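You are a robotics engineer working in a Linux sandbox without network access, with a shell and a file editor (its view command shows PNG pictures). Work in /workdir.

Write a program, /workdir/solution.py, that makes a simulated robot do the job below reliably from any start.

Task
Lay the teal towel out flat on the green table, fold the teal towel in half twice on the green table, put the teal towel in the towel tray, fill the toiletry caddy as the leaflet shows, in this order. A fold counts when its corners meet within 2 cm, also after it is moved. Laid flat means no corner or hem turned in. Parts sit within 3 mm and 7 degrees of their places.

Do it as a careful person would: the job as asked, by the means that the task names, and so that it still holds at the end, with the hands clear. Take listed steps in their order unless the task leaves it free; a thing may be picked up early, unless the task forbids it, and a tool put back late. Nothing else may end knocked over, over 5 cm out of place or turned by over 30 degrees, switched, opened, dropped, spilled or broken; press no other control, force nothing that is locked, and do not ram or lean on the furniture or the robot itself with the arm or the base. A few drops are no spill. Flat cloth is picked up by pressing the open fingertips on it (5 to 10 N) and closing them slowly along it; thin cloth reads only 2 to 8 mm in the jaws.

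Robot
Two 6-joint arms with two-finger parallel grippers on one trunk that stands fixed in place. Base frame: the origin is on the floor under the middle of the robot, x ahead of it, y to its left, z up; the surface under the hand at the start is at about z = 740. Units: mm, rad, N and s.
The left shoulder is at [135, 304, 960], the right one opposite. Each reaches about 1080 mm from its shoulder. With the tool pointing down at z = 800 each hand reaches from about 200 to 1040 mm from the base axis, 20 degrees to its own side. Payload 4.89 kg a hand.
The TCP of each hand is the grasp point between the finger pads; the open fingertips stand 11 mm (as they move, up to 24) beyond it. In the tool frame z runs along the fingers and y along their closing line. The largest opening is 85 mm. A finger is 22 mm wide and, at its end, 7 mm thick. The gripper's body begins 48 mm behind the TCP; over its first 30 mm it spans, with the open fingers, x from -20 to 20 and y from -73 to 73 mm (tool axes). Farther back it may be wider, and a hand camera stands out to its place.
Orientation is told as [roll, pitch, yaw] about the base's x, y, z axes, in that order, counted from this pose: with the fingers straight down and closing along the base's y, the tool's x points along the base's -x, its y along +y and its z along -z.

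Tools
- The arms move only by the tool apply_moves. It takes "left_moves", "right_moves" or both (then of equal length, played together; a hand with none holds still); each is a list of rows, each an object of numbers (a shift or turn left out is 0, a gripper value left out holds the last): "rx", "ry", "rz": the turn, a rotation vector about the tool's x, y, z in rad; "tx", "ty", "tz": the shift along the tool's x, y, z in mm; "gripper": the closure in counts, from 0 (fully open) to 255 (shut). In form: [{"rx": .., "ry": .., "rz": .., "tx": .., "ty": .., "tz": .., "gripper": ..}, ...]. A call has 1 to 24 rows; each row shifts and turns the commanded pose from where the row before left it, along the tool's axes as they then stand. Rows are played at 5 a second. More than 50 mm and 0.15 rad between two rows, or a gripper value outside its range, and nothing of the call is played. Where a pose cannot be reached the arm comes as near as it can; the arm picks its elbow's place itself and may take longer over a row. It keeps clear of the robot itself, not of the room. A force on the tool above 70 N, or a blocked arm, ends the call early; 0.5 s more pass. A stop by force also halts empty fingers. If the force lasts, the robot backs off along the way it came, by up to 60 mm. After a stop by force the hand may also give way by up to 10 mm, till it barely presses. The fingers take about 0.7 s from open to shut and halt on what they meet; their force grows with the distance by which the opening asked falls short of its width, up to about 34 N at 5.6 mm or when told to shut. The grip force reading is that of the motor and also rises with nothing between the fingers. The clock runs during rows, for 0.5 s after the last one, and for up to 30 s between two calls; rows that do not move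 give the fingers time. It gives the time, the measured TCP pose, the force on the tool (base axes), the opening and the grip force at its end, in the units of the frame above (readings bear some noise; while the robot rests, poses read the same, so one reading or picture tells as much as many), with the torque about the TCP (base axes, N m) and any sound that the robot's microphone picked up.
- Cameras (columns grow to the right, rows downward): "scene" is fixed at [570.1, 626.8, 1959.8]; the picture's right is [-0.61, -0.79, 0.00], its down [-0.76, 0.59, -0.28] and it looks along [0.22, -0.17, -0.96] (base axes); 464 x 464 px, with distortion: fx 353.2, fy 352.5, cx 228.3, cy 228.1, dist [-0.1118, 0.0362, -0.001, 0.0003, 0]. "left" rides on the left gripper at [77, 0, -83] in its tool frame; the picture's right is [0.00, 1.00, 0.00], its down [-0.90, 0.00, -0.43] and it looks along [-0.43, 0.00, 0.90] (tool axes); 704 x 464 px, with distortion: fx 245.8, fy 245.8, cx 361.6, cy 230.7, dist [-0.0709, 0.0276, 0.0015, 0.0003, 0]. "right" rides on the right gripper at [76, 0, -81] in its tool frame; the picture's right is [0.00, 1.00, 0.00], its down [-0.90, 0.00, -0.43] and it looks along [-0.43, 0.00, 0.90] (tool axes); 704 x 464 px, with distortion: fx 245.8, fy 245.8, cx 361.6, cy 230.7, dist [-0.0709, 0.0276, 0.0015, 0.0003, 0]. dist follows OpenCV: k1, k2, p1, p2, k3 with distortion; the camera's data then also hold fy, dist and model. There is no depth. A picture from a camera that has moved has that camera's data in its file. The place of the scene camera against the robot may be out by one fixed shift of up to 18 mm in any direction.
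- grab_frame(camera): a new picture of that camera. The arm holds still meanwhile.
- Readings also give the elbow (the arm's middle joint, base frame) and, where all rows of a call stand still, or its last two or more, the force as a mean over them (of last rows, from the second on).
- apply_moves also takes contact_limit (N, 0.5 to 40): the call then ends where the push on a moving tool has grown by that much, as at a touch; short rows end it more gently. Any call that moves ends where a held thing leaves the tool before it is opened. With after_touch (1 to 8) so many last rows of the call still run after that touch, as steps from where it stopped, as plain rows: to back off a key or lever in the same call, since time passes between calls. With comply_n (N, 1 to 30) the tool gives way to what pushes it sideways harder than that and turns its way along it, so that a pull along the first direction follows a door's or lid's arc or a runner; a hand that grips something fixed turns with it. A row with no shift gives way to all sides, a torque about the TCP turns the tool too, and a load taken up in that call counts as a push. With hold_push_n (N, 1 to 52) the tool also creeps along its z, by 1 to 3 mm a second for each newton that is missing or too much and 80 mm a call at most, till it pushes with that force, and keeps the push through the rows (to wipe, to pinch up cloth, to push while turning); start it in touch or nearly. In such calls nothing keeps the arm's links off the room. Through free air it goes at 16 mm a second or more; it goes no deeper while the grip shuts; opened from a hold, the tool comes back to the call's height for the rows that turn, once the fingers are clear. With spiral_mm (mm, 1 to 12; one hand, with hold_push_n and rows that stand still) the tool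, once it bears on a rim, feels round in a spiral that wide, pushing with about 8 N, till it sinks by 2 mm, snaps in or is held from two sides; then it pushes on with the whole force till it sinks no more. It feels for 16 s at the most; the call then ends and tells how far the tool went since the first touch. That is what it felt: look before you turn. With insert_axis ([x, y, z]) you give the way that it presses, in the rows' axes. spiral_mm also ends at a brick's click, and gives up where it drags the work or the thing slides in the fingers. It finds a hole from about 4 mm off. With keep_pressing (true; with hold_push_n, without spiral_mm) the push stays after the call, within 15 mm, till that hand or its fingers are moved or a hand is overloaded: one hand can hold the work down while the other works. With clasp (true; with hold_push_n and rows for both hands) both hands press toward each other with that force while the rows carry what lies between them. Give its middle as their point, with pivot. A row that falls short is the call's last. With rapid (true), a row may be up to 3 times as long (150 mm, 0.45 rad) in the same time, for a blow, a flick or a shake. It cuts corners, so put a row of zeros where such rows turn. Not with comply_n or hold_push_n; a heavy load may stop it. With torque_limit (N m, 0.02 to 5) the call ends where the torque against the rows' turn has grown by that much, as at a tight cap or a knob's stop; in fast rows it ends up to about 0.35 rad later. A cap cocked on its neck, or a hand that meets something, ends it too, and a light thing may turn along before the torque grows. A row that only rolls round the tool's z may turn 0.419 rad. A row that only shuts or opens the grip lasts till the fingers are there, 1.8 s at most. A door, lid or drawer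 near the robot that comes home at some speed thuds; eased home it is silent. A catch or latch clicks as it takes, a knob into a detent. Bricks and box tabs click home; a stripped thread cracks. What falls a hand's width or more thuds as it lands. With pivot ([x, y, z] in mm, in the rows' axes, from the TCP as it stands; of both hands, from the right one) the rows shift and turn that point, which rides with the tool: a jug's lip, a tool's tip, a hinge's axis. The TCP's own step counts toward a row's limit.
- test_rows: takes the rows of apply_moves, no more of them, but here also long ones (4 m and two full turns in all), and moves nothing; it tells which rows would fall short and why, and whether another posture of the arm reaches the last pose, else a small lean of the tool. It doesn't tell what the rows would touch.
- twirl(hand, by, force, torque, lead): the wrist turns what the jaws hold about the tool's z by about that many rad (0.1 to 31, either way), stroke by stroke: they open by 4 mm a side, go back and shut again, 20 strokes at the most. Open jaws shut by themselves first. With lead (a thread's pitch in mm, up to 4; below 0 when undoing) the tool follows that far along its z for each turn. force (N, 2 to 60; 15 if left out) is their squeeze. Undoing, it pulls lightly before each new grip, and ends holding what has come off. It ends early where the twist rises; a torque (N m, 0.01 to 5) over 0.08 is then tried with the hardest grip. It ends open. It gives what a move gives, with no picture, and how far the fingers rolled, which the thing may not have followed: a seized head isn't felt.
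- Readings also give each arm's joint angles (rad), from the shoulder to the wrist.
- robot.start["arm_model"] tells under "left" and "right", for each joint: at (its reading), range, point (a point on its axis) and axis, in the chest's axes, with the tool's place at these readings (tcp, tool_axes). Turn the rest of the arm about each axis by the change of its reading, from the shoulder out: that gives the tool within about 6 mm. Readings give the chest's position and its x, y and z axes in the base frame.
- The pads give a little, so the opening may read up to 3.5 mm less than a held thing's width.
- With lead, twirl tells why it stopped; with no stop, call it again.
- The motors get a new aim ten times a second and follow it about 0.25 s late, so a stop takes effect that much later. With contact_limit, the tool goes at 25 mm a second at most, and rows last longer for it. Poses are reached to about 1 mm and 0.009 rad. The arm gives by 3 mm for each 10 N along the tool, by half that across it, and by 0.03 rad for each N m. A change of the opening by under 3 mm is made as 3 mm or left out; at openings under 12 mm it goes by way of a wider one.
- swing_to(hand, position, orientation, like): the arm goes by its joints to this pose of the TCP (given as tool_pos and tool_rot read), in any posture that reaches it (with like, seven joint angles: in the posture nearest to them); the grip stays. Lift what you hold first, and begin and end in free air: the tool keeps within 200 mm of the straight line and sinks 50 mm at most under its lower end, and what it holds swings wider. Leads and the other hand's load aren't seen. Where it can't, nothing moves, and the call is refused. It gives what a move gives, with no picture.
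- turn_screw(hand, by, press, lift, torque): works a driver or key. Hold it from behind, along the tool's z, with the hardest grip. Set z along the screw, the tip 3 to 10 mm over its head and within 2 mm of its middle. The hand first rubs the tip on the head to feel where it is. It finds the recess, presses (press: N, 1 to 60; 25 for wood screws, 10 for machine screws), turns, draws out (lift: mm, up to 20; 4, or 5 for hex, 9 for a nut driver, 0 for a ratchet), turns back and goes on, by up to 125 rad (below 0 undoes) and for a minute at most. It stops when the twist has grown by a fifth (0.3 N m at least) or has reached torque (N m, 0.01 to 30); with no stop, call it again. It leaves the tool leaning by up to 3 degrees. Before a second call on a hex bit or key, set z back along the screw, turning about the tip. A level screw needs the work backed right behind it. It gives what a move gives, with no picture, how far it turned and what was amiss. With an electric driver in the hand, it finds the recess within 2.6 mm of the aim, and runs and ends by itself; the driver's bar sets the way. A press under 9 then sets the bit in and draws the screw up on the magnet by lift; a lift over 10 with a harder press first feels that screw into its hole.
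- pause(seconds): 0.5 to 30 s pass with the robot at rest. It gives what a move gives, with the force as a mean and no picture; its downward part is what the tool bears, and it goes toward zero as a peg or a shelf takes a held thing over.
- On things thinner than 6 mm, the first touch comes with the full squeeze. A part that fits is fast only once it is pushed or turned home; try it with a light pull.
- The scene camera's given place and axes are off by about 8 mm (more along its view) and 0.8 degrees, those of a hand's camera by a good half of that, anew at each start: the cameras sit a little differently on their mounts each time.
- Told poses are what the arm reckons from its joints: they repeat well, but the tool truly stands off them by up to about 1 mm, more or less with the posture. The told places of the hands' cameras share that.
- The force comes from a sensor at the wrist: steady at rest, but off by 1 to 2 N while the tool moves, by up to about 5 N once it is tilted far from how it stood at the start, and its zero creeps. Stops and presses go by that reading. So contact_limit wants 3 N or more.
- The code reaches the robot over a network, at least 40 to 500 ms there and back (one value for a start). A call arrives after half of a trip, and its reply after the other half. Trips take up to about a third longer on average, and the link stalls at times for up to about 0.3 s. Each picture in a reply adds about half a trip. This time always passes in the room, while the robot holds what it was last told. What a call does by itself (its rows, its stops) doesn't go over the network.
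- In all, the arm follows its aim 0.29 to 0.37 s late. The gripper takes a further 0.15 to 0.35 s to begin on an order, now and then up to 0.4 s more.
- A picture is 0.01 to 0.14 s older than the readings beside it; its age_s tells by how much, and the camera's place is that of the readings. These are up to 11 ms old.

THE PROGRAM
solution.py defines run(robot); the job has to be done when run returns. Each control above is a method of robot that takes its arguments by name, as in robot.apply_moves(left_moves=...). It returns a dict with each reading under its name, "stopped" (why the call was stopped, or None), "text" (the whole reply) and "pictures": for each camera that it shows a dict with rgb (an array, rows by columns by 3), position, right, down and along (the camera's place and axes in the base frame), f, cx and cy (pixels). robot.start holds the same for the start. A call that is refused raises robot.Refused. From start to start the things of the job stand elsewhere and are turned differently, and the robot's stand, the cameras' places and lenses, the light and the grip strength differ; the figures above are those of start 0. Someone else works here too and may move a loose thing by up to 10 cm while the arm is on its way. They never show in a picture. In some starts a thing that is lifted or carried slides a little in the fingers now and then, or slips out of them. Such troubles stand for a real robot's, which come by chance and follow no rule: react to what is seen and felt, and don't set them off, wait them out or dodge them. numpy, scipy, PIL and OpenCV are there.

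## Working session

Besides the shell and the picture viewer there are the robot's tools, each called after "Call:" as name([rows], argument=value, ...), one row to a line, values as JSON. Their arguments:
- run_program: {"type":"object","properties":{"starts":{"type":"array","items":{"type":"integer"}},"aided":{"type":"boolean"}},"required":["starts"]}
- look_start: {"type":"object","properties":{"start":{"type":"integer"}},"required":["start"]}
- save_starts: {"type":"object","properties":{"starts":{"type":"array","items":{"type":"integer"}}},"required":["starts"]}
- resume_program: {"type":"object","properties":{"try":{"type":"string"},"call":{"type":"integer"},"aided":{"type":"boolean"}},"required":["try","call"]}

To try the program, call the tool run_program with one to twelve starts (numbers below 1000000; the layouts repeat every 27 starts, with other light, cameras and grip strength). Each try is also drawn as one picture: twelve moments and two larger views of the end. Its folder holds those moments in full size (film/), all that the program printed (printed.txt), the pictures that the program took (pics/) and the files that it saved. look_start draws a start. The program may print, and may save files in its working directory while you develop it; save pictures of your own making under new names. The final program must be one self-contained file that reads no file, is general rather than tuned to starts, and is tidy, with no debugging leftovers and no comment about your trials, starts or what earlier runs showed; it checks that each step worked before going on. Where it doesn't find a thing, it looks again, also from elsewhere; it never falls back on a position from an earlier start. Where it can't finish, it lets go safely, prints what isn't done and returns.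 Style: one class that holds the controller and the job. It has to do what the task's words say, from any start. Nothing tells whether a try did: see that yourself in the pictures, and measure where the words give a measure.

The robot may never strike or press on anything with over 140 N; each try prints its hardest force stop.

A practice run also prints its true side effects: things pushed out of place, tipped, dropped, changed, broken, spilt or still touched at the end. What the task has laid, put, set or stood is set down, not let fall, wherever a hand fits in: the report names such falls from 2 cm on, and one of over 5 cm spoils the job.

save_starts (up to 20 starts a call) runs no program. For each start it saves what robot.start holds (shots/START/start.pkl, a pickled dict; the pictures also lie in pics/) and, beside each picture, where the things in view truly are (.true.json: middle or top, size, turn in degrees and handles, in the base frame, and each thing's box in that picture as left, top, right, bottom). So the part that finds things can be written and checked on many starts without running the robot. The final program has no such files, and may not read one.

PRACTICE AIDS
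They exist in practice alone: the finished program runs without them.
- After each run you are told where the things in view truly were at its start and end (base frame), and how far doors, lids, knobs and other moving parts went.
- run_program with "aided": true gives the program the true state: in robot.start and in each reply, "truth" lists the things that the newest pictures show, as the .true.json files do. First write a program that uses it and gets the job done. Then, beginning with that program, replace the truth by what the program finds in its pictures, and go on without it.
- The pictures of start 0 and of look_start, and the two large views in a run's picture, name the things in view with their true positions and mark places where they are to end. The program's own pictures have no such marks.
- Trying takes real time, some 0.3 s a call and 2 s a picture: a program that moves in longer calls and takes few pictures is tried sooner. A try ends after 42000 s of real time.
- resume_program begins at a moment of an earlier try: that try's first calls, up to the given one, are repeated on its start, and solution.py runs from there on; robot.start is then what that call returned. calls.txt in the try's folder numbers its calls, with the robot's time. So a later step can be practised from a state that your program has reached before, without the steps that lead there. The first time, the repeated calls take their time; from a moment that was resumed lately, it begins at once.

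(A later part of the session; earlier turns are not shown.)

```bash
cd /workdir && cat src/00_head.py src/10_motion.py
```

```text
"""Lay a towel flat, fold it twice, put it in its tray and fill a toiletry caddy.

Lengths are in mm and angles in rad. Towel work is planned in table coordinates (u, v):
u runs along the near edge toward the tray, v runs into the table from that edge.
"""
import itertools
import math
from collections import namedtuple

import cv2
import numpy as np
from scipy import ndimage, optimize
from scipy.spatial.transform import Rotation

PI = math.pi
UP = np.array([0.0, 0.0, 1.0])

# Robot
HANDS = ('left', 'right')
TOOL_DOWN = np.diag([-1.0, 1.0, -1.0])
ARM_BASE = {'left': np.array([60.0, 420.0, 960.0]), 'right': np.array([60.0, -420.0, 960.0])}
MAX_STRETCH = 812.0
MAX_WRIST = 2.9
NEAREST_WRIST = 342.0
TIP = 24.0
HAND_HULL = np.array([(sign * x, side * y, z) for sign in (-1, 1) for side in (-1, 1) for x, y, z in (
    (11, 25, TIP), (11, 45, -15), (20, 0, -48), (20, 40, -48), (20, 73, -48), (42, 25, -78))] + [(95, -22, -70), (95, 22, -70), (60, 0, -70)])

# Colours as log(R/G), log(B/G), log(G), each relative to the table top
PALETTE = {
    'table': (0, 0, -.1), 'teal': (-.39, .11, -.4), 'board': (.23, -.11, -.1), 'wood': (.33, -.28, 0),
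    'dark wood': (.38, -.38, -.8), 'white': (.12, .1, .3), 'grey': (.1, .05, -.5), 'green': (-.27, -.24, -.45),
    'pink': (.53, .22, -.3), 'blue': (-.33, .5, -.5), 'orange': (.6, -.62, -.3), 'lavender': (.24, .38, 0),
    'yellow': (.27, -1, .1), 'terracotta': (.52, -.15, -.25), 'brown': (.41, -.13, -.68)}

# Towel and tray
TOWEL_WIDTH = 295.0
TOWEL_LENGTH = 410.0
LAYER = 5.0
INSET = 16.0
OVERHANG = 27.0
FOLDED_SIZES = {1: (208.0, 304.0), 2: (151.0, 208.0)}
WHOLE_LANE = (-20, 230), 420, 1
TRAY_INSIDE = (228.0, 288.0)
TRAY_HEIGHT = 28.0
MAP_PITCH = 1.5
MAP = np.stack(np.meshgrid(np.arange(-360, 640, MAP_PITCH), np.arange(-90, 600, MAP_PITCH)), -1)

# inward: the direction that halves the corner; flaw: how far it is from a sharp right angle between straight edges
Corner = namedtuple('Corner', 'point inward flaw')
Shape = namedtuple('Shape', 'line corners area')

# Caddy: x runs from the leaflet's left to its right, y from front to back
BOARD_HEIGHT = 9.0
CADDY_SIZE = (200.0, 122.0)
CADDY_HEIGHT = 20.0
POCKET_DEPTH = 10.0
POCKET_PLAY = 1.2
BOTTLE_WIDTH = 30.0
BOTTLE_BODY = 62.0
LABEL_HALF_ANGLE = 1.34

# top: diameter or sides of the top face; foot: the same of what enters a pocket;
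# hold: how far the fingertips reach down from the top; seat: height of the foot over the pocket's floor
Part = namedtuple('Part', 'name colour top foot height hold place seat')
PARTS = (
    Part('shampoo', 'green', (22,), (30,), 77, 12, (-72, 35), 0),
    Part('conditioner', 'pink', (22,), (30,), 77, 12, (-24, 35), 0),
    Part('shower gel', 'blue', (22,), (30,), 77, 12, (24, 35), 0),
    Part('body lotion', 'orange', (22,), (30,), 77, 12, (72, 35), 0),
    Part('lip balm tin', 'yellow', (34,), (34,), 23, 8, (72, -27), 0),
    Part('cotton bud pot', 'terracotta', (40,), (40,), 50, 18, (14, -27), 0),
    Part('soap dish', 'white', (58, 46), (58, 46), 20, 6.5, (-60, -27), 0),
    Part('pot lid', 'brown', (42,), None, 17, 7, (14, -27), 43),
    Part('soap', 'lavender', (44, 32), None, 15.5, 4.5, (-60, -27), 12.5))
BOTTLES = PARTS[:4]


# ---------------------------------------------------------------- geometry

def wrap(angle, period=2 * PI):
    return (angle + period / 2) % period - period / 2


def unit(angle):
    return np.stack([np.cos(angle), np.sin(angle)], -1)


def bearing(vector):
    return math.atan2(vector[1], vector[0])


def norm(vectors):
    return np.linalg.norm(vectors, axis=-1)


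def turned(points, angle):
    cos, sin = math.cos(angle), math.sin(angle)
    return np.asarray(points, float) @ np.array([[cos, sin], [-sin, cos]])


def placed(spot, points):
    """Points given in the axes of a spot (x, y, turn), in the axes that the spot is given in."""
    return spot[:2] + turned(points, spot[2])


def raised(points, z):
    points = np.asarray(points, float)
    return np.concatenate([points, np.broadcast_to(z, points.shape[:-1])[..., None]], -1)


def grid(centre, half, pitch):
    steps = np.arange(-half, half + pitch / 2, pitch)
    return np.stack(np.meshgrid(steps, steps), -1) + centre


def outline(size, count=32):
    """Points and outward normals of a circle (one size) or a rectangle (two), about the origin."""
    if len(size) == 1:
        normals = unit(np.arange(count) * 2 * PI / count)
        return normals * size[0] / 2, normals
    normals = np.repeat(unit(np.arange(4) * PI / 2), count // 4, 0)
    sideways = np.tile(np.linspace(-.7, .7, count // 4), 4)[:, None] * turned(normals, PI / 2)
    return (normals + sideways) * size / 2, normals


def outside(points, size):
    """How far points lie outside a circle or rectangle about the origin; negative within."""
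    if len(size) == 1:
        return norm(points) - size[0] / 2
    return (np.abs(points) - np.divide(size, 2)).max(-1)


def fingertip(opening):
    """How far the fingertips stand beyond the TCP."""
    return np.interp(opening, (23, 44, 58, 85), (24.3, 22.4, 19.8, 11.4))


def attitude(yaw, lean=(0, 0)):
    """Tool axes for a yaw and a lean (a level vector: where the fingers tilt to, and by how much)."""
    turn = Rotation.from_rotvec([lean[1], -lean[0], 0]) * Rotation.from_rotvec([0, 0, yaw])
    return turn.as_matrix() @ TOOL_DOWN


def posture(hand, position, axes):
    """Stretch of the arm, the bearing of its first joint and the turn of its last one for a tool pose."""
    wrist = position - 242 * axes[:, 2] - ARM_BASE[hand]
    radius = math.sqrt(max(wrist[0] ** 2 + wrist[1] ** 2 - 134 ** 2, 1))
    swing = bearing(wrist) + math.atan2(134, radius) * (1 if hand == 'left' else -1)
    ahead = raised(unit(swing), 0)
    link = np.cross(axes[:, 2], np.cross(UP, ahead))
    link /= norm(link)
    turn = math.atan2(np.cross(link, axes[:, 0]) @ axes[:, 2], -link @ axes[:, 0])
    return math.hypot(radius - 100 * link @ ahead, wrist[2] - 100 * link[2]), swing, turn


def coordinates(hand, position, axes):
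    """A pose as position, yaw and lean, the yaw unwrapped so that blending stays in the wrist's range."""
    level = norm(axes[:2, 2])
    lean = axes[:2, 2] * math.atan2(level, -axes[2, 2]) / max(level, 1e-9)
    spin = (attitude(0, lean) @ TOOL_DOWN).T @ axes @ TOOL_DOWN
    yaw = sum(posture(hand, position, axes)[1:])
    return np.r_[position, yaw + wrap(bearing(spin[:, 0]) - yaw), lean]


def azimuth(hand, point):
    return bearing(point[:2] - ARM_BASE[hand][:2])


def distance(hand, point):
    return norm(point[..., :2] - ARM_BASE[hand][:2])


def within_reach(hand, position, axes):
    """The pose, drawn toward the arm's base as far as the arm's length asks."""
    while posture(hand, position, axes)[0] > MAX_STRETCH + 2 and distance(hand, position) > 300:
        position = position - raised(2 * unit(azimuth(hand, position)), 0)
    return position, axes


def aim(hand, tip, yaw, toward, lean=0.0):
    """The pose with the fingertips at a point that leans toward a bearing no more than it has to."""
    for lean in np.arange(lean, max(lean + .01, 1.3), .02):
        axes = attitude(yaw, lean * unit(toward))
        position = tip - TIP * axes[:, 2]
        if posture(hand, position, axes)[0] < MAX_STRETCH:
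            break
    return position, axes


def outward(hand, tip, lean=0.0, roll=0.0):
    """The pose that reaches farthest: leaning away from the arm's base, the camera on top unless rolled."""
    for aside in np.arange(.08, .5, .02):
        toward = azimuth(hand, tip) + (-aside if hand == 'left' else aside)
        pose = aim(hand, tip, toward + PI + roll, toward, lean)
        if abs(posture(hand, *pose)[2]) < MAX_WRIST + .04:
            break
    return pose


# ---------------------------------------------------------------- pictures

def remounted(view, error):
    """The view with its camera shifted and turned by a mount error, in the camera's own axes."""
    position, axes = view['told']
    return dict(view, position=position + error[:3] @ axes, axes=Rotation.from_rotvec(error[3:]).as_matrix() @ axes)


def project(view, points):
    local = (points - view['position']) @ view['axes'].T
    depth = np.maximum(local[..., 2], 1e-3)
    x, y = local[..., 0] / depth, local[..., 1] / depth
    k1, k2, p1, p2, k3 = view['dist']
    r2 = x * x + y * y
    gain = 1 + k1 * r2 + k2 * r2 ** 2 + k3 * r2 ** 3
    pixels = np.stack([view['cx'] + view['f'] * (x * gain + 2 * p1 * x * y + p2 * (r2 + 2 * x * x)),
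                       view['cy'] + view['fy'] * (y * gain + 2 * p2 * x * y + p1 * (r2 + 2 * y * y))], -1)
    return np.where(r2[..., None] < 4, pixels, -1e4)


def sample(view, image, points):
    """An image's values where points (rows by columns by 3) appear; NaN where they are out of sight."""
    return cv2.remap(image, project(view, points).astype(np.float32), None, cv2.INTER_LINEAR,
                     borderMode=cv2.BORDER_CONSTANT, borderValue=(np.nan,) * 4)


def share(views, colours, points):
    """In what share of the views that see them the points have one of these colours."""
    wanted = [list(PALETTE).index(colour) for colour in colours]
    seen = np.array([sample(view, np.where(view['hidden'], np.nan, np.isin(view['label'], wanted)).astype(np.float32),
                            points) for view in views])
    return np.nansum(seen, 0) / np.maximum(np.isfinite(seen).sum(0), 1)


def find_edges(view, points, normals, reach, rising):
    """Search across an outline for its edge; gives which points have one, its pixels and its pixel normals."""
    steps = np.arange(-reach - .5, reach + .6, .25)
    profiles = sample(view, view['contrast'], points[:, None] + steps[:, None] * normals[:, None])
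    slopes = ndimage.gaussian_filter1d(np.nan_to_num(profiles), 2, axis=1, order=1, mode='nearest') * 4
    strength = slopes[..., 0] if rising else norm(slopes)
    rows, best = np.arange(len(points)), strength[:, 2:-2].argmax(1) + 2
    before, peak, after = (strength[rows, best + shift] for shift in (-1, 0, 1))
    found = np.isfinite(profiles).all((1, 2)) & (peak >= np.maximum(before, after)) & (peak > (2 if rising else 5))
    offsets = steps[best] + .125 * np.clip((before - after) / (before - 2 * peak + after - 1e-9), -1, 1)
    edge = (points + offsets[:, None] * normals)[found]
    pixels = project(view, edge)
    across = turned(project(view, edge + .1 * np.cross(normals[found], UP)) - pixels, PI / 2)
    return found, pixels, across / norm(across)[:, None]


def fit_outline(views, model, guess, slack, reaches, rising=False, far_side=False, mount=False):
    """Fit model(parameters) -> (points, normals) to the edges in the views.

    slack holds each parameter's expected spread about the guess. With mount, the last six parameters
    are the camera's mount error. Gives the parameters and the share of the outline that agrees.
    """
    def cameras(x):
        return [remounted(view, x[-6:]) for view in views] if mount else views

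    def misses(x):
        points = model(x)[0]
        return np.concatenate([((project(view, points[used]) - pixels) * across).sum(1)
                               for view, (used, pixels, across) in zip(cameras(x), edges)])

    fitted = guess = np.array(guess, float)
    for reach in reaches:
        points, normals = model(fitted)
        edges, sought = [], 0
        for view in cameras(fitted):
            sight = points - view['position']
            facing = (sight * normals).sum(1) > -.08 * norm(sight) if far_side else np.ones(len(points), bool)
            used = np.flatnonzero(facing & np.isfinite(sample(view, view['contrast'], points[None])[0, :, 0]))
            if len(used):
                found, pixels, across = find_edges(view, points[used], normals[used], reach, rising)
                edges.append((used[found], pixels, across))
            else:
                edges.append((used, np.zeros((0, 2)), np.zeros((0, 2))))
            sought += len(used)
        fitted = optimize.least_squares(lambda x: np.r_[misses(x), (x - guess) / slack * .3], fitted, x_scale=slack,
                                        loss='cauchy', f_scale=reach / 3).x
    return fitted, (np.abs(misses(fitted)) < .7).sum() / max(sought, 24)


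def flat_model(points, normals):
    """Model of a level outline with the parameters x, y, z, yaw."""
    return lambda x: (raised(turned(points, x[3]) + x[:2], x[2]), raised(turned(normals, x[3]), 0))


def match(area, size, pitch):
    """For each cell, how well an area fills a circle or rectangle there and ends around it, and at what yaw."""
    cells = grid(0, pitch * math.ceil((norm(size) / 2 + 7) / pitch), pitch)
    yaws = np.arange(0, PI, PI / 24) if len(size) == 2 else [0.0]
    scores = []
    for yaw in yaws:
        gap = outside(turned(cells, -yaw), size)
        within, around = gap < -1, (gap > 1.5) & (gap < 6)
        scores.append(cv2.filter2D(area, -1, within / within.sum() - around / around.sum(), borderType=cv2.BORDER_CONSTANT))
    return np.max(scores, 0), np.asarray(yaws)[np.argmax(scores, 0)]


def largest(mask):
    labels, count = ndimage.label(mask)
    return labels == np.bincount(labels[mask]).argmax() if count else mask


def lowest_tips(mask, points):
    """The downward tips of the largest patch in a mask over an upright grid of points, its rows rising."""
    mask = largest(mask)
    rows = ndimage.gaussian_filter1d(np.where(mask.any(0), mask.argmax(0), len(mask)).astype(float), .7)
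    tips = np.flatnonzero((rows == ndimage.minimum_filter1d(rows, 21)) & (rows < rows.min() + 50) & mask.any(0))
    return [points[mask[:, column].argmax(), column] for column in tips]


def crossing(one, other):
    """Where two rays, each given by its start and a point near its target, pass each other, and by how much they miss."""
    (a, along_a), (b, along_b) = ((start, through - start) for start, through in (one, other))
    spans = np.linalg.lstsq(np.c_[along_a, -along_b], b - a, rcond=None)[0].clip(.7, 1.3)
    a, b = a + spans[0] * along_a, b + spans[1] * along_b
    return (a + b) / 2, norm(a - b)


def straight_line(points):
    """A point on the line through some points, its direction from the first to the last, and their scatter."""
    centre = points.mean(0)
    _, spread, axes = np.linalg.svd(points - centre, full_matrices=False)
    return centre, axes[0] * np.sign(axes[0] @ (points[-1] - points[0])), spread[1] / math.sqrt(len(points))


def trace(mask):
    """The outline, the convex corners and the area of the largest patch in a mask over MAP."""
    mask = largest(ndimage.binary_opening(mask))
    if mask.sum() < 1500:
        return None
    columns, rows = max(cv2.findContours(mask.astype(np.uint8), cv2.RETR_EXTERNAL, cv2.CHAIN_APPROX_NONE)[0], key=len)[:, 0].T
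    line = ndimage.gaussian_filter1d(MAP[rows, columns], 1, axis=0, mode='wrap')
    run = np.cumsum(norm(line - np.roll(line, 1, 0)))
    line = np.stack([np.interp(np.arange(0, run[-1], 2), run, axis, period=run[-1]) for axis in line.T], -1)
    before, after = line - np.roll(line, 9, 0), np.roll(line, -9, 0) - line
    bend = np.arctan2((turned(before, -PI / 2) * after).sum(1), (before * after).sum(1))
    corners = []
    for index in np.flatnonzero((bend > .8) & (bend == ndimage.maximum_filter1d(bend, 19, mode='wrap'))):
        (a, along_a, rough_a), (b, along_b, rough_b) = (
            straight_line(line[(index + side * np.arange(4, 24)) % len(line)]) for side in (-1, 1))
        point = a + along_a * np.linalg.lstsq(np.c_[along_a, -along_b], b - a, rcond=None)[0][0]
        blunt = norm(line - point).min()
        flaw = 12 * abs(along_a @ along_b) + 3 * (rough_a + rough_b) + blunt
        corners.append(Corner(point if blunt < 10 else line[index], unit(bearing(along_a + along_b)), flaw))
    return Shape(line, corners, cv2.contourArea(line.astype(np.float32)))


class Housekeeper:
    """Controls the robot and does the job."""

    def __init__(self, robot):
        self.robot = robot
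        self.reading = robot.start
        self.mount = {camera: np.zeros(6) for camera in (*HANDS, 'scene')}
        self.tints = dict.fromkeys(self.mount, (0, np.float32([-.13, -.1, 5.2])))
        self.table_z = 740.0
        self.origin = self.heading = self.board = self.caddy = None
        self.towel_view = WHOLE_LANE
        self.clearance = np.full(MAP.shape[:2], 999.0)
        self.last_seen = {}
        self.seated = set()

    # ------------------------------------------------------------ moving

    def pose(self, hand):
        rotation = Rotation.from_euler('xyz', self.reading[hand + '_tool_rot'])
        return np.array(self.reading[hand + '_tool_pos'], float), rotation.as_matrix() @ TOOL_DOWN

    def opening(self, hand):
        return self.reading[hand + '_opening']

    def play(self, rows, **options):
        """Play rows, given by hand, as far as they are in reach; False if a call was stopped."""
        for first in range(0, len(next(iter(rows.values()))), 24):
            moves = {hand + '_moves': rows[hand][first:first + 24] for hand in rows}
            self.reading = self.robot.apply_moves(**moves, **options)
            if self.reading['stopped'] or 'out of reach' in self.reading['text']:
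                break
        return not self.reading['stopped']

    def move(self, *stations, step=45.0, opening=None, rest=1, **options):
        """Go through stations, each a dict of hand: (position, axes); False if the hands did not get there."""
        rows = {hand: [] for hand in stations[0]}
        at = {hand: self.pose(hand) for hand in rows}
        grip = {} if opening is None else {'gripper': round((85 - opening) * 3)}
        for station in stations:
            legs = {hand: (coordinates(hand, *at[hand]), coordinates(hand, *within_reach(hand, *station[hand]))) for hand in rows}
            count = max(math.ceil(max(norm(b[:3] - a[:3]) / step, (abs(b[3] - a[3]) + norm(b[4:] - a[4:])) / .148, .1))
                        for a, b in legs.values())
            for hand, (a, b) in legs.items():
                for blend in np.linspace(a, b, count + 1)[1:]:
                    position, axes = at[hand]
                    at[hand] = blend[:3], attitude(blend[3], blend[4:])
                    change = np.r_[(blend[:3] - position) @ axes, Rotation.from_matrix(axes.T @ at[hand][1]).as_rotvec()]
                    rows[hand].append(dict(zip(('tx', 'ty', 'tz', 'rx', 'ry', 'rz'), change.tolist()), **grip))
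        return (self.play({hand: rows[hand] + [{}] * rest for hand in rows}, **options)
                and all(norm(self.pose(hand)[0] - at[hand][0]) < 50 for hand in rows))

    def shift(self, hands, offset, **options):
        return self.move({hand: (self.pose(hand)[0] + offset, self.pose(hand)[1]) for hand in hands}, **options)

    def set_fingers(self, hands, opening):
        self.play({hand: [{'gripper': round((85 - opening) * 3)}] for hand in hands})

    def go(self, position, axes, **options):
        return self.move({'left': (position, axes)}, **options)

    def park(self, hand):
        """Raise a hand and take it back beside the robot."""
        position, axes = self.pose(hand)
        home = raised(ARM_BASE[hand][:2] + (380, 100 if hand == 'left' else 0), self.table_z + 330)
        inward = (home - position) * (1, 1, 0) * .1
        self.move({hand: (raised((position + inward)[:2], max(position[2], self.table_z + 220)), axes)},
                  {hand: (home, attitude(0 if hand == 'left' else 1.5))}, opening=85, rest=0)

    def can_turn_to(self, xy, yaw):
        """Whether the left wrist reaches this yaw with the tool upright."""
        return abs(posture('left', raised(xy, 900), attitude(yaw))[2]) < MAX_WRIST
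```

```bash
cd /workdir && cat src/30_towel.py
```

```text
    # ------------------------------------------------------------ seeing the towel

    def overview(self, centre, span=420, spread=70):
        """Two pictures from above a point of the table, their long side across the table."""
        views = []
        for side in (-1, 1):
            target = self.world(centre + np.array([side * spread, 0]))
            turn = wrap(self.heading - azimuth('left', target) - .2)
            if posture('left', *self.pose('left'))[2] < turn - PI / 2 and turn > .4:
                turn -= PI
            views.append(self.look_at(target, span, turn))
        return views

    def find_edge(self):
        """Set the table's near edge exactly, from the left hand's camera."""
        for centre in ((0, 130), (0, 60), (0, 220)):
            views = self.overview(np.array(centre), 330)
            top = largest(ndimage.binary_opening(share(views, ('table', 'teal'), self.world(MAP)) > .5, iterations=2))
            edge = MAP[top.argmax(0), np.arange(MAP.shape[1])]
            edge = edge[(np.abs(edge[:, 0]) < 200) & (np.abs(edge[:, 1]) < 80)]
            if len(edge) > 150:
                du, dv, u, v = cv2.fitLine(edge.astype(np.float32), cv2.DIST_HUBER, 0, .01, .01).ravel()
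                self.origin, self.heading = self.world((0, v - u * dv / du - .7))[:2], self.heading - math.atan(dv / du)
                return
        raise RuntimeError("the table's edge was not found")

    def see_towel(self, centre, span, layers):
        """The towel's shape; also notes what else takes up room on the table."""
        self.withdraw()
        for offset in ((0, 0), (0, -60), (260, 0), (-160, 0)):
            views = self.overview(np.add(centre, offset), span)
            bare, teal = (share(views, colours, self.world(MAP, layers * LAYER - 2)) for colours in (('table', 'grey'), ('teal',)))
            other = share(views, set(PALETTE) - {'table', 'grey', 'teal'}, self.world(MAP))
            taken = ndimage.binary_opening(((self.clearance < 0) & (bare < .4)) | (other > .6), iterations=2) & (MAP[..., 1] > 8)
            self.clearance = MAP_PITCH * (ndimage.distance_transform_edt(~taken) - ndimage.distance_transform_edt(taken))
            shape = trace(teal > .55)
            if shape:
                return shape
        raise RuntimeError('the towel was not found')

    def corner_near(self, views, point, within, layers=1):
        """The towel's corner that lies next to a point."""
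        shape = trace(share(views, ['teal'], self.world(MAP, layers * LAYER - 2)) > .55)
        corners = [corner for corner in (shape.corners if shape else []) if norm(corner.point - point) < within]
        if not corners:
            raise RuntimeError('a corner of the towel is not where it should be')
        return min(corners, key=lambda corner: corner.flaw + norm(corner.point - point) / 6), shape

    @staticmethod
    def rectangle(shape):
        """The shape's corners nearest to those of the box around it: near and far toward -u, near and far toward u."""
        box = cv2.boxPoints(cv2.minAreaRect(shape.line.astype(np.float32)))
        box = [box[(box @ way).argmax()] for way in ((-1, -1), (-1, 1), (1, -1), (1, 1))]
        return [min(shape.corners + [Corner(point, None, 99)], key=lambda corner: norm(corner.point - point) + 40 * (corner.flaw == 99))
                for point in box]

    def is_flat(self, shape):
        a, b, c, d = corners = self.rectangle(shape)
        sides = np.array([norm(one.point - other.point) for one, other in ((a, c), (b, d), (a, b), (c, d))])
        return (max(corner.flaw for corner in corners) < 13 and shape.area > .965 * TOWEL_WIDTH * TOWEL_LENGTH
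                and np.abs(sides - np.repeat([TOWEL_WIDTH, TOWEL_LENGTH], 2)).max() < 14
                and shape.line[:, 1].min() > 2 and self.room(shape.line).min() > -6)

    @staticmethod
    def is_folded(shape, folds, slack):
        """Whether the outline is a full rectangle of the size after so many folds; a layer that is out of place enlarges it."""
        sides = np.sort(cv2.minAreaRect(shape.line.astype(np.float32))[1])
        excess = sides - FOLDED_SIZES[folds]
        return excess.max() < slack and excess.min() > -8 - slack and shape.area > (.9 - slack / 150) * sides.prod()

    # ------------------------------------------------------------ room on the table

    def room(self, points):
        """The distance from points of the table to the nearest thing on it other than the towel."""
        cells = np.round((points - MAP[0, 0]) / MAP_PITCH).astype(int).clip(0, np.subtract(MAP.shape[1::-1], 1))
        return self.clearance[cells[..., 1], cells[..., 0]]

    def fits(self, pose, margin=8):
        """Whether a hand at this pose keeps clear of the things on the table; the leaflet at the back is tall."""
        hull = pose[0] + HAND_HULL @ pose[1].T
        points = self.on_table(hull)
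        exposed = (hull[:, 2] < self.table_z + TRAY_HEIGHT + margin) | (points[:, 1] > 490)
        return (self.room(points[exposed]).min() > margin
                and all(self.gap_to_others(None, point[None, :2], point[2] - margin) > margin for point in hull))

    def choose_spot(self, size, nearest, farthest, merit, turns=np.linspace(-.12, .12, 9)):
        """Where to draw a cloth of some size onto the table, by free room and by merit(at).

        The spot is its near corner toward -u and its turn; at(x, y) gives a point of the cloth for all spots.
        """
        u, v, turn = (axis.ravel() for axis in np.meshgrid(np.arange(-260, -60, 3.0), np.arange(nearest, farthest, 6.0), turns))
        corners = np.c_[u, v + size[0] * np.maximum(-turn, 0)]

        def at(x, y):
            return corners + x * unit(turn) + y * unit(turn + PI / 2)

        rim = [at(x, y) for x in (0, size[0]) for y in np.arange(size[1], -farthest, -12)]
        rim += [at(x, size[1]) for x in np.arange(0, size[0], 20)]
        room = self.room(np.array(rim)).min(0)
        best = (np.minimum(room, 24) + 6 * np.minimum(room - 7, 0) + merit(at) - 50 * np.abs(turn)).argmax()
        return np.r_[corners[best], turn[best]]

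    def strain(self, hand, points, easy):
        """How far points of the table lie beyond a distance from an arm's base."""
        return np.maximum(distance(hand, self.world(points)) - easy, 0)

    def flat_spot(self):
        return self.choose_spot((TOWEL_WIDTH, TOWEL_LENGTH + 8), 28, 50, lambda at: (
            at(0, 0)[:, 1] / 30 - (self.strain('right', at(INSET, 0), 990) / 20) ** 2
            - (self.strain('left', at(TOWEL_WIDTH - INSET, 385), 1020) / 20) ** 2))

    def ease_of_side_grip(self, grips):
        """How well the right hand can pinch at these points of the table, by room for it and by its reach."""
        tall = np.array([self.on_table(pose) for pose, _ in self.last_seen.values() if pose[2] > self.table_z + 45] + [(0, 1e4)])
        gap = outside(tall - grips[:, None] + (32, 0), (110, 70)).min(1) - 15
        return 2 * np.minimum(gap, 14) + 2 * np.minimum(self.room(grips), 44) - self.strain('right', grips, 975) ** 2 / 40

    def fold_spot(self):
        """Where to make the first fold, so that the right hand can take its side edge for the second."""
        return self.choose_spot((TOWEL_WIDTH + 6, 240), 14, 15, lambda at: (
            self.ease_of_side_grip(at(16, 172) - at(0, 0) * (0, 1) - (0, OVERHANG)) - at(0, 0)[:, 1] / 6))

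    def lane_edge(self, depth):
        """The least u at which cloth can be laid on the table, from its near edge to some depth."""
        return self.choose_spot((210, depth), 30, 31, lambda at: -at(0, 0)[:, 0] / 5, [0])[0]

    # ------------------------------------------------------------ handling cloth

    def tip(self, hand):
        """A hand's fingertips as u, v and height over the table."""
        position, axes = self.pose(hand)
        tip = position + TIP * axes[:, 2]
        return np.r_[self.on_table(tip), tip[2] - self.table_z]

    def has_cloth(self, hand):
        return 1.2 < self.opening(hand) < 20

    def square(self, right, left, height, back=0.0, lean=.2, roll=0.0):
        """Both hands at two points, closing across the table or turned back from that; the right one may be rolled on."""
        tip = self.world(left, height)
        for more in np.arange(0, .6, .02):
            pose = aim('left', tip, self.heading + PI + back + more, azimuth('left', tip))
            if -MAX_WRIST < posture('left', *pose)[2] < 1:
                break
        return {'right': outward('right', self.world(right, height), lean, back * .94 + roll), 'left': pose}

    def withdraw(self):
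        """Take the empty right hand out of the way, at first straight back from the other arm."""
        position, axes = self.pose('right')
        if self.tip('right')[0] > -550 and not self.has_cloth('right'):
            back = raised(position[:2] - 70 * unit(azimuth('right', position)), max(position[2], self.table_z + 185))
            self.move({'right': (back, axes)}, {'right': outward('right', self.world((-620, 330), 300), .5)}, rest=0)

    def carry(self, *stations, **options):
        arrived = self.move(*stations, **options)
        if not all(map(self.has_cloth, stations[0])) or 'left the tool' in (self.reading['stopped'] or ''):
            raise RuntimeError('the towel slipped from the fingers')
        if not arrived:
            raise RuntimeError('an arm was held up')

    def span(self):
        return norm(self.tip('left') - self.tip('right'))

    def tauten(self, hand, station):
        """Draw one hand toward its pose in a station till the cloth between the hands is taut; gives their distance."""
        self.move({hand: station[hand]}, step=5, contact_limit=3.5)
        return self.span()

    def pinch(self, poses, opening=35, corner=None, heap=22, creep=0.0):
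        """Pinch up cloth at poses, given by hand, whose fingertips are on the table, if a corner is still there."""
        def lifted(height):
            return {hand: (position + (height + 11 * norm(axes[:2, 2])) * UP, axes) for hand, (position, axes) in poses.items()}

        if not self.move(lifted(130), opening=opening, rest=2):
            raise RuntimeError('an arm was held up')
        if corner is not None:
            self.corner_near([self.look()], corner, 9)
        self.move(lifted(heap + 8), step=30)
        for hand in poses:
            self.move({hand: lifted(-6)[hand]}, step=5, contact_limit=4, rest=0)
            if self.tip(hand)[2] > heap:
                raise RuntimeError('the fingers met something other than the towel')
        if creep:
            self.shift(poses, raised(creep * unit(self.heading), 0), hold_push_n=7)
        closing = [{'gripper': round(count)} for count in (*np.linspace((85 - opening) * 3, 210, 5), 255)]
        self.play({hand: closing + [{}] * 3 for hand in poses}, hold_push_n=7)
        if not all(map(self.has_cloth, poses)):
            raise RuntimeError('the fingers did not catch the towel')

    def let_go(self, hands, opening=45):
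        self.set_fingers(hands, opening)
        self.shift(hands, 90 * UP, step=25, rest=0)

    def put_down(self):
        """Lay whatever cloth the hands hold along the free lane, and let go."""
        hands = [hand for hand in HANDS if self.has_cloth(hand)]
        if all(self.tip(hand)[2] < 62 for hand in hands):
            hands = []
        for hand in HANDS:
            if hand not in hands:
                self.set_fingers([hand], 45)
                self.shift([hand], max(150 - self.tip(hand)[2], 0) * UP, step=25, rest=0)
        if hands == ['right']:
            self.park('left')
        self.withdraw()
        if hands:
            width = min(self.span(), 200) * (len(hands) - 1)
            u = self.flat_spot()[0] + (TOWEL_WIDTH - width) / 2
            u -= self.strain('right', (u, 140), 1030) * ('right' in hands)
            start, height = self.tip(hands[0])[1], self.tip(hands[0])[2]
            path = [self.square((u, v), (u + width, v), z)
                    for v, z in ((start, max(height, 200)), (110, 550), (120, 490), (320, 280), (400, 30))]
            self.move(*({hand: station[hand] for hand in hands} for station in path), step=25)
            self.let_go(hands)

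    def end_grips(self, right, left, offset=0, height=0, lean=0.0):
        """The hands' poses for holding the two corners of the near end."""
        end = np.r_[right, bearing(left - right)]
        return self.square(*placed(end, [(INSET, 10), (norm(left - right) - INSET, 10)]) + (0, offset), height, -end[2], lean)

    def take_end(self, right, left):
        """Pinch up the two corners of the near end; gives the distance between the hands."""
        self.pinch(self.end_grips(right, left), corner=left)
        lean = norm(self.pose('right')[1][:2, 2])
        self.carry(self.end_grips(right, left, 25, 80, .2), self.end_grips(right, left, 10, 280, .2), step=35, rest=0)
        return norm(left - right) - 2 * INSET + 8 * lean

    def drape(self, spot, width):
        """Hang the towel beyond the near edge and start drawing it over that edge toward a spot.

        Without a width between the hands, it is found by drawing them apart. Gives held(y, height):
        the hands' poses that keep the towel straight, y counted from the spot.
        """
        def held(y, height):
            grips = placed(spot, [(TOWEL_WIDTH - INSET - width, y + lead), (TOWEL_WIDTH - INSET, y)])
            return self.square(*grips, height, -spot[2], roll=0 if known else PI / 2)

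        lead, edge = 0, -placed(spot, (TOWEL_WIDTH / 2, 0))[1]
        known, width = width, width or self.span()
        self.carry(held(edge - 85, 425), step=30, rest=2)
        if not known:
            width = 285
            width = self.tauten('right', held(edge - 85, 425)) - 6
        self.carry(*(held(edge + y, height) for y, height in ((-85, 300), (-45, 245), (15, 165), (215, 105))), step=30, rest=2)
        across = np.arange(TOWEL_WIDTH - 90, TOWEL_WIDTH + 60)
        points = placed(spot, np.stack(np.meshgrid(across, edge + np.arange(25, 45, 4)), -1))
        covered = share([self.look()], ['teal'], self.world(points, 10)).mean(0) > .5
        if covered.any():
            lead = np.clip(width * (across[covered].max() - TOWEL_WIDTH) / 200, -45, 45)
        return held

    # ------------------------------------------------------------ laying the towel flat

    def free_end(self, shape):
        """The right and the left corner of a short edge that faces the robot within reach, if there is one."""
        ends = []
        for right, left in itertools.permutations(shape.corners, 2):
            edge = left.point - right.point
            if (shape.area > .6 * TOWEL_WIDTH * TOWEL_LENGTH and -25 < norm(edge) - TOWEL_WIDTH < 15 and edge[0] > .85 * norm(edge)
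                    and max(left.flaw, right.flaw) < 14 and (left.inward + right.inward)[1] > 1 and min(left.point[1], right.point[1]) > 1
                    and not self.strain('right', right.point, 1050) and not self.strain('left', left.point, 960)
< truncated lines 263-286 >
...200)))))

    def find_tail(self, centre):
        """The lowest tip of the towel that hangs near a point in the air, from two level pictures; None if it is not seen."""
        ahead = raised(unit(azimuth('right', centre)), 0)
        aside = np.cross(UP, ahead)
        curtain = centre + grid(0, 200, 1.5) @ np.array([aside, UP])
        rays = []
        for side in (-80, 80):
            self.move({'right': outward('right', centre - 230 * ahead + side * aside - 60 * UP, 1.75, .35)}, opening=85, rest=5)
            view = self.look('right')
            rays.append([(view['position'], tip) for tip in lowest_tips(sample(view, view['tint'], curtain)[..., 0] < -.11, curtain)])
        crossings = [crossing(*pair) for pair in itertools.product(*rays)]
        return min(crossings, key=lambda found: found[0][2] + 5 * found[1] + .3 * norm((found[0] - centre)[:2]), default=[None])[0]

    def take_tail(self, hang):
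        """Hang the towel from the left hand over a point and clamp its lowest tip, a corner, with the right.

        The fingers miss a tip that faces them broadside, so the towel is turned between tries.
        """
        height = 400
        for attempt in range(4):
            self.carry({'left': outward('left', self.world(hang, 850), 0, attempt % 2 * PI / 2)}, step=30, rest=4)
            tail = self.find_tail(self.world(hang, height))
            if tail is None or tail[2] < self.table_z + 330:
                height = 900 - height
                continue
            position, axes = outward('right', tail + (2 + 4 * attempt) * UP, 1.85, .35)
            wanted = position + 22 * axes[:, 2]
            position = within_reach('right', wanted, axes)[0]
            self.shift(['left'], position - wanted, step=6, rest=3)
            self.move({'right': (position - 100 * axes[:, 2], axes)}, {'right': (position, axes)}, step=25)
            self.set_fingers(['right'], 0)
            if self.has_cloth('right'):
                return
            self.move({'right': (position - 140 * axes[:, 2] + 20 * UP, axes)}, opening=85, rest=0)
        raise RuntimeError("the towel's lowest corner was not caught")

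    def open_out(self, shape, attempt):
        """Get hold of a diagonal and draw the two corners that hang below it onto the table; go on with one of them."""
        self.pinch({'left': self.first_grip(shape, attempt)}, 50, heap=55)
        end = np.array([self.flat_spot()[0] + 35, 360, -.35])
        hang = np.array([end[0] + 100, 200])
        hang[0] -= self.strain('right', hang, 1030)
        start = self.tip('left')[:2]
        self.carry(*({'left': outward('left', self.world(*station))}
                     for station in ((start, 130), ((start + hang) / 2, 480), (hang, 700))), step=35, rest=0)
        self.take_tail(hang)

        def held(back, height, width):
            return {'right': outward('right', self.world(placed(end, (0, -back)), height), .2),
                    'left': outward('left', self.world(placed(end, (width, -back)), height))}

        self.carry(held(250, 420, self.span() - 30), held(250, 380, self.span() - 30), step=25, rest=4)
        width = self.tauten('left', held(250, 380, 500)) - 12
        self.carry(*(held(back, height, width) for back, height in ((250, 370), (250, 290), (200, 230), (70, 115), (0, 55))), step=25)
        self.let_go(['left'])
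        if width > 420:
            self.take_flap()
        else:
            self.let_go(['right'])

    def take_flap(self):
        """With the left hand, take the corner that shares a short edge with the right hand's; then spread the towel.

        The right hand may hold its corner either way round. It ends turned halfway, so that no hem is wrapped round it.
        """
        right = self.tip('right')[:2]
        shape = trace(share(self.overview(right + (95, -255), 300, 40), ['teal'], self.world(MAP, 3)) > .55)
        corners = [corner for corner in (shape.corners if shape else [])
                   if corner.flaw < 14 and 140 < norm(corner.point - right) < 295 and (right - corner.point)[1] > 100]
        if not corners:
            return self.let_go(['right'])
        corner = min(corners, key=lambda corner: corner.point[0] + 5 * corner.flaw)
        turn = bearing(corner.inward) - PI / 4
        left = corner.point + turned((10, INSET), turn)
        grip = self.square(right, left, 0, PI / 2 - turn)['left']
        if not self.fits(grip, 3):
            raise RuntimeError('there is no room for taking the corner')
        self.pinch({'left': grip})
        width = min(self.span(), 225)

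        def held(offset, height, back):
            return {'right': outward('right', self.world(right + offset, height), .3, PI / 2 - back),
                    'left': self.square(right, right + offset + width * unit(-back), height, back)['left']}

        self.carry({'left': self.square(right, left, 70, PI / 2 - turn)['left'], 'right': self.pose('right')},
                   held((20, -10), 200, .42 * PI), held((25, -70), 380, .2 * PI), held((20, -220), 460, 0), step=30, rest=0)
        self.spread()

    # ------------------------------------------------------------ folding

    def lower_edge(self, expected, layers):
        """The corner toward u of the edge that lies on the table, and that edge's turn, as a spot."""
        corner, shape = self.corner_near([self.look()], expected[:2], 60, layers)
        offsets = turned(shape.line - corner.point, -expected[2])
        edge = shape.line[(offsets[:, 0] < -10) & (offsets[:, 0] > -200) & (np.abs(offsets[:, 1]) < 20)]
        return np.r_[corner.point, (bearing(straight_line(edge[edge[:, 0].argsort()])[1]) + expected[2]) / 2]

    def fold_across(self, end):
        """First fold: take the near corners, draw the towel over the table's edge and bring them back onto its far end."""
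        spot = self.fold_spot()
        width = self.take_end(*end)
        held = self.drape(spot, width)
        self.carry(held(285, 200), held(250, 175), held(215, 165), step=25, rest=2)
        spot = self.lower_edge(np.r_[placed(spot, (TOWEL_WIDTH, 0)), spot[2] + .02], 1)
        self.carry(*(self.square(*placed(spot, [(-15 - width, y - 4), (-12, y)]), height, -spot[2])
                     for y, height in ((211, 159), (137, 149), (80, 106), (45, 64), (26, 24))), step=20, rest=2)
        self.let_go(HANDS)
        return placed(spot, (-TOWEL_WIDTH / 2, TOWEL_LENGTH / 4))

    def slide(self, point, offset, opening=70):
        """Press lightly on something low at a point of the table, and slide it by an offset."""
        tip = self.world(point)
        yaw = self.heading + PI / 2 + PI * (not self.can_turn_to(tip[:2], self.heading + PI / 2))
        self.go(*aim('left', tip + 110 * UP, yaw, 0), opening=opening, rest=0)
        self.go(*aim('left', tip + 38 * UP, yaw, 0), step=25)
        self.go(*aim('left', tip - 12 * UP, yaw, 0), step=4, contact_limit=3.5, rest=0)
        self.shift(['left'], self.world(offset) - self.world((0, 0)), step=12, hold_push_n=3, rest=2)
        self.shift(['left'], 90 * UP, step=25, rest=0)

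    def sideways(self, point, height, degrees, lean, opening=0):
        """The left hand pointing along a direction of the table, one finger under the other, the lower one's tip at a point."""
        toward = self.heading - math.radians(degrees)
        axes = attitude(toward + PI / 2, lean * unit(toward))
        return {'left': (self.world(point, height) - axes @ (0, -math.copysign(opening / 2, axes[2, 1]), fingertip(opening)), axes)}

    def clamp(self, point, degrees, lean, run):
        """Clamp cloth that overhangs the table. The lower finger comes from below and stays still, so as not to rub it."""
        start = point - run * unit(math.radians(degrees))
        if not (self.move(self.sideways(start, 110, degrees, .9, 85), self.sideways(start, -32, degrees, 1.2, 85), opening=85, rest=0)
                and self.move(*(self.sideways(point, height, degrees, lean, 85) for height in (-32, -3)), step=15)):
            raise RuntimeError('an arm was held up')
        for opening in (68, 48, 28, 0):
            self.move(self.sideways(point, 0, degrees, lean, max(opening, 8)), opening=opening)

    def take_side(self, shape):
        """Take the side edge of the once folded towel.

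        A pinch would shift the loose corners against each other, so they are slid over the table's edge and clamped.
        """
        near, far, other, _ = (corner.point for corner in self.rectangle(shape))
        hem = shape.line[np.abs(shape.line[:, 0] - near[0] - 25) < 20, 1].min()
        offsets = np.array([(u, -OVERHANG - hem) for u in range(-30, 60, 2)])
        offset = offsets[(self.ease_of_side_grip(far + offsets + (12, -33)) - np.abs(offsets[:, 0]) / 5).argmax()]
        self.slide((near + other) / 2 + (0, 65), offset)
        corner, shape = self.corner_near(self.overview(far + offset + (50, -110), 270, 30), far + offset, 30, 2)
        side = shape.line[(np.abs(shape.line[:, 0] - corner.point[0]) < 40) & (np.abs(shape.line[:, 1] - 20) < 15)].mean(0)
        spot = np.r_[corner.point, bearing(corner.point - side) - PI / 2]
        back = (spot[1] + 4) / math.cos(spot[2]) + 22 * math.tan(spot[2])
        if not 12 < far[1] - hem - back < 34:
            raise RuntimeError('the towel did not slide as far as it should')
        grip = placed(spot, (22, -back))
        degrees = next(degrees for degrees in range(85, 180)
                       if self.strain('left', grip - 266 * unit(math.radians(degrees)), NEAREST_WRIST))
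        self.clamp(grip, degrees, 1.33, 34)
        pose = outward('right', self.world(placed(spot, (12, -33)), 6), .22, PI / 2 - .1)
        self.pinch({'right': pose}, 40, creep=5 * (norm(pose[1][:2, 2]) > .25))
        if self.opening('left') < 4 or self.opening('right') < 5:
            raise RuntimeError('the fingers caught only one layer')

    def fold_along(self, shape):
        """Second fold: take the side edge, turn the towel in the air, draw it over the table's edge and fold it."""
        u = self.lane_edge(215) + 36
        u -= self.strain('right', (u + 30, 90), 1060)
        self.take_side(shape)
        right = self.tip('right')[:2]
        width = self.span() - 3

        def held(at, height, back=0.0, degrees=140, lean=.7, nearer=0, lower=0):
            left = at + turned((math.sqrt(width ** 2 - nearer ** 2 - lower ** 2), -nearer), -back)
            return {'right': self.square(at, left, height, back, .3)['right'], **self.sideways(left, height - lower, degrees, lean)}

        clear = right[0] + 75 - self.strain('right', right + (75, 0), 1045)
        self.carry(held(right + (30, 0), 70, PI / 2, 88, 1.15), step=20, rest=0)
        self.carry(held((clear, right[1]), 200, .45 * PI, 97, 1.0), held((clear, right[1] - 40), 305, .3 * PI, 120, .9),
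                   held((u, -45), 310, 0, 150, .9, lower=20), step=30, rest=4)
        self.carry(*(held((u, v), height, nearer=nearer, lower=20 - nearer)
                     for v, height, nearer in ((-45, 230, 0), (45, 215, 2), (115, 195, 5), (255, 120, 14), (200, 112, 12))),
                   held((u, 158), 110, 0, 148, .75, 10, 6), step=22, rest=2)
        spot = np.array([u + width + 20, 48, 0])
        for arc in (((110, 104, 148, .75, 8), (70, 79, 155, .8, 9), (46, 53, 162, .85, 10)), ((33, 32, 165, .85, 12),)):
            spot = self.lower_edge(spot, 2)
            self.carry(*(held(placed(spot, (-17 - width, y)), height, -spot[2], degrees, lean, nearer)
                         for y, height, degrees, lean, nearer in arc), step=20, rest=2)
        self.set_fingers(['left'], 30)
        self.shift(['left'], -60 * self.pose('left')[1][:, 2] - 12 * UP, step=15, rest=0)
        self.let_go(HANDS)
        return placed(spot, (-TOWEL_LENGTH / 4, TOWEL_WIDTH / 4))

    # ------------------------------------------------------------ into the tray

    def find_tray(self):
        """The tray's middle and its turn, counted so that its short side runs about along u; None if it is not seen."""
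        colours = set(PALETTE) - {'table', 'grey'}
        for centre in ((300, 210), (380, 210), (300, 120), (300, 320)):
            views = self.overview(np.array(centre), 380)
            low, high = (share(views, colours, self.world(MAP, height)) > .5 for height in (0, TRAY_HEIGHT))
            patch = largest(ndimage.binary_opening(low & high & (MAP[..., 0] > 0) & (np.abs(MAP[..., 1] - 250) < 246), iterations=3))
            if patch.any():
                middle, sides, degrees = cv2.minAreaRect(MAP[patch].astype(np.float32))
                if norm(np.sort(sides) - TRAY_INSIDE - 12) < 20:
                    return np.r_[middle, wrap(math.radians(degrees + 90 * (sides[0] > sides[1])), PI)]
        return None

    def take_stack(self, shape, degrees):
        """Slide the folded towel's loose corners over the table's edge, clamp them from a direction and lift the towel."""
        corner = self.rectangle(shape)[2].point
        self.slide(corner + (-95, 65), (0, -39 - corner[1]))
        corner = self.corner_near(self.overview(corner * (1, 0) + (-40, 0), 240, 30), (corner[0], -36), 50, 2)[0].point
        if not -50 < corner[1] < -27:
            raise RuntimeError('the towel did not slide as far as it should')
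        grip = np.array([corner[0] - 32, -2.5 + 11 * math.cos(math.radians(degrees))])
        self.clamp(grip, degrees, 1.2, 55)
        self.carry(*(self.sideways(grip + ahead * unit(2.4), height, degrees, 1.2)
                     for ahead, height in ((5, 40), (25, 90), (65, 165), (80, 245))), step=20)

    def put_in_tray(self, shape):
        """Lay the folded towel into the tray, on a curve that draws first its long and then its short edge straight."""
        tray = self.find_tray()
        if tray is None:
            raise RuntimeError('the towel tray was not found')

        def held(x, y, height, lean=1.2, back=0, opening=0):
            point = placed(tray, (x - 97, y - 128) + (54 - back) * unit(math.radians(slant)))
            return self.sideways(point, height, math.degrees(tray[2]) + slant, lean, opening)

        for slant in range(58, 34, -2):
            if (posture('left', *held(56, 155, 200)['left'])[0] < MAX_STRETCH
                    or tray[2] + math.radians(slant) < self.heading - azimuth('left', self.world(tray[:2])) + .15):
                break
        self.take_stack(shape, 90 + slant)
        self.carry(held(12, 70, 235), held(12, 70, 228), step=30, rest=6)
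        self.carry(*(held(*station) for station in (
            (33, 112, 228), (54, 155, 224), (56, 155, 195), (66, 130, 160), (76, 100, 130), (78, 66, 103),
            (62, 35, 78), (32, 12, 58, 1.1), (0, 0, 44, 1.05))), step=49, rest=2)
        for release in ((40, 1.05, 0, 40), (26, .85, 8, 45), (16, .6, 18, 50), (18, .4, 40, 60), (26, .3, 52, 60), (110, .3, 58, 60)):
            self.move(held(0, 0, *release), opening=release[3], step=14)
        return tray[:2]
```

```bash
cd /workdir && sed -n 255,292p src/30_towel.py; cat src/35_job.py; cat src/90_run.py
```

```text
    def free_end(self, shape):
        """The right and the left corner of a short edge that faces the robot within reach, if there is one."""
        ends = []
        for right, left in itertools.permutations(shape.corners, 2):
            edge = left.point - right.point
            if (shape.area > .6 * TOWEL_WIDTH * TOWEL_LENGTH and -25 < norm(edge) - TOWEL_WIDTH < 15 and edge[0] > .85 * norm(edge)
                    and max(left.flaw, right.flaw) < 14 and (left.inward + right.inward)[1] > 1 and min(left.point[1], right.point[1]) > 1
                    and not self.strain('right', right.point, 1050) and not self.strain('left', left.point, 960)
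                    and all(self.fits(pose, 0) for pose in self.end_grips(right.point, left.point).values())):
                ends.append((left.flaw + right.flaw, len(ends), (right.point, left.point)))
        return min(ends)[2] if ends else None

    def spread(self, width=None):
        """Draw the towel that both hands hold by a short edge out over the table, and let go."""
        held = self.drape(self.flat_spot(), width)
        self.carry(held(340, 55), held(386, 12), step=25, rest=2)
        self.let_go(HANDS, 35)

    def first_grip(self, shape, skip):
        """A pose for pinching up a crumpled towel: inside a sharp corner if there is room, else well inside its rim."""
        rim = (shape.line + .45 * (shape.line.mean(0) - shape.line))[::20]
        points = [corner.point + 44 * corner.inward for corner in sorted(shape.corners, key=lambda corner: corner.flaw) if corner.flaw < 12]
        points += sorted(rim, key=lambda point: -norm(point - rim.mean(0)))
        points = [point for point in points if point[1] > 30 and cv2.pointPolygonTest(np.float32(shape.line), point.tolist(), True) > 16]
        poses = []
        for point in points:
            rolls = [0] + [PI / 2, -PI / 2, PI] * (not self.strain('left', point, 915))
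            options = (outward('left', self.world(point), 0, roll) for roll in rolls if not self.strain('left', point, 1050))
            poses += itertools.islice(filter(self.fits, options), 1)
        if poses:
            return poses[skip % len(poses)]
        return outward('left', self.world(min(points or rim, key=lambda point: norm(point - (0, 200)))))

    def find_tail(self, centre):
        """The lowest tip of the towel that hangs near a point in the air, from two level pictures; None if it is not seen."""
        ahead = raised(unit(azimuth('right', centre)), 0)
        aside = np.cross(UP, ahead)
        curtain = centre + grid(0, 200, 1.5) @ np.array([aside, UP])

    # ------------------------------------------------------------ the towel's part of the job

    def lies_in_tray(self, shape):
        tray = self.find_tray()
        return tray is not None and outside(turned(shape.line - tray[:2], -tray[2]), TRAY_INSIDE).max() < 6

    def do_towel(self, rounds=40):
        """Look at the towel and take the step that its state calls for, till it lies folded in the tray.

        A poor fold is made anew; each time, the next one is judged a little less strictly.
        """
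        folds, lays, mishaps, slack = 0, 0, 0, 6.0
        for _ in range(rounds):
            shape = self.see_towel(*self.towel_view)
            self.towel_view = WHOLE_LANE
            stowed = folds == 2 and shape.line[:, 0].max() > 200
            if folds and not self.is_folded(shape, folds, slack + 10 * stowed):
                shape = self.see_towel(shape.line.mean(0), 330, 2 * folds + stowed)
                if not self.is_folded(shape, folds, slack + 10 * stowed):
                    folds, slack = 0, slack + 1
                    continue
            if stowed and self.lies_in_tray(shape):
                return
            end = self.free_end(shape)
            if stowed or mishaps > 2:
                folds, end = 0, None
            try:
                if folds == 2:
                    self.towel_view = self.put_in_tray(shape), 300, 5
                elif folds == 1:
                    self.towel_view, folds = (self.fold_along(shape), 260, 4), 2
                elif end and self.is_flat(shape):
                    self.towel_view, folds, lays = (self.fold_across(end), 330, 2), 1, 0
                elif end and lays < 3:
                    lays += 1
                    self.spread(self.take_end(*end))
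                else:
                    lays = 0
                    self.open_out(shape, mishaps)
                mishaps = 0
            except RuntimeError as mishap:
                print(f'Trying again: {mishap}.')
                mishaps += 1
                self.put_down()
        raise RuntimeError('the towel does not lie folded in its tray')


def run(robot):
    Housekeeper(robot).work()
```

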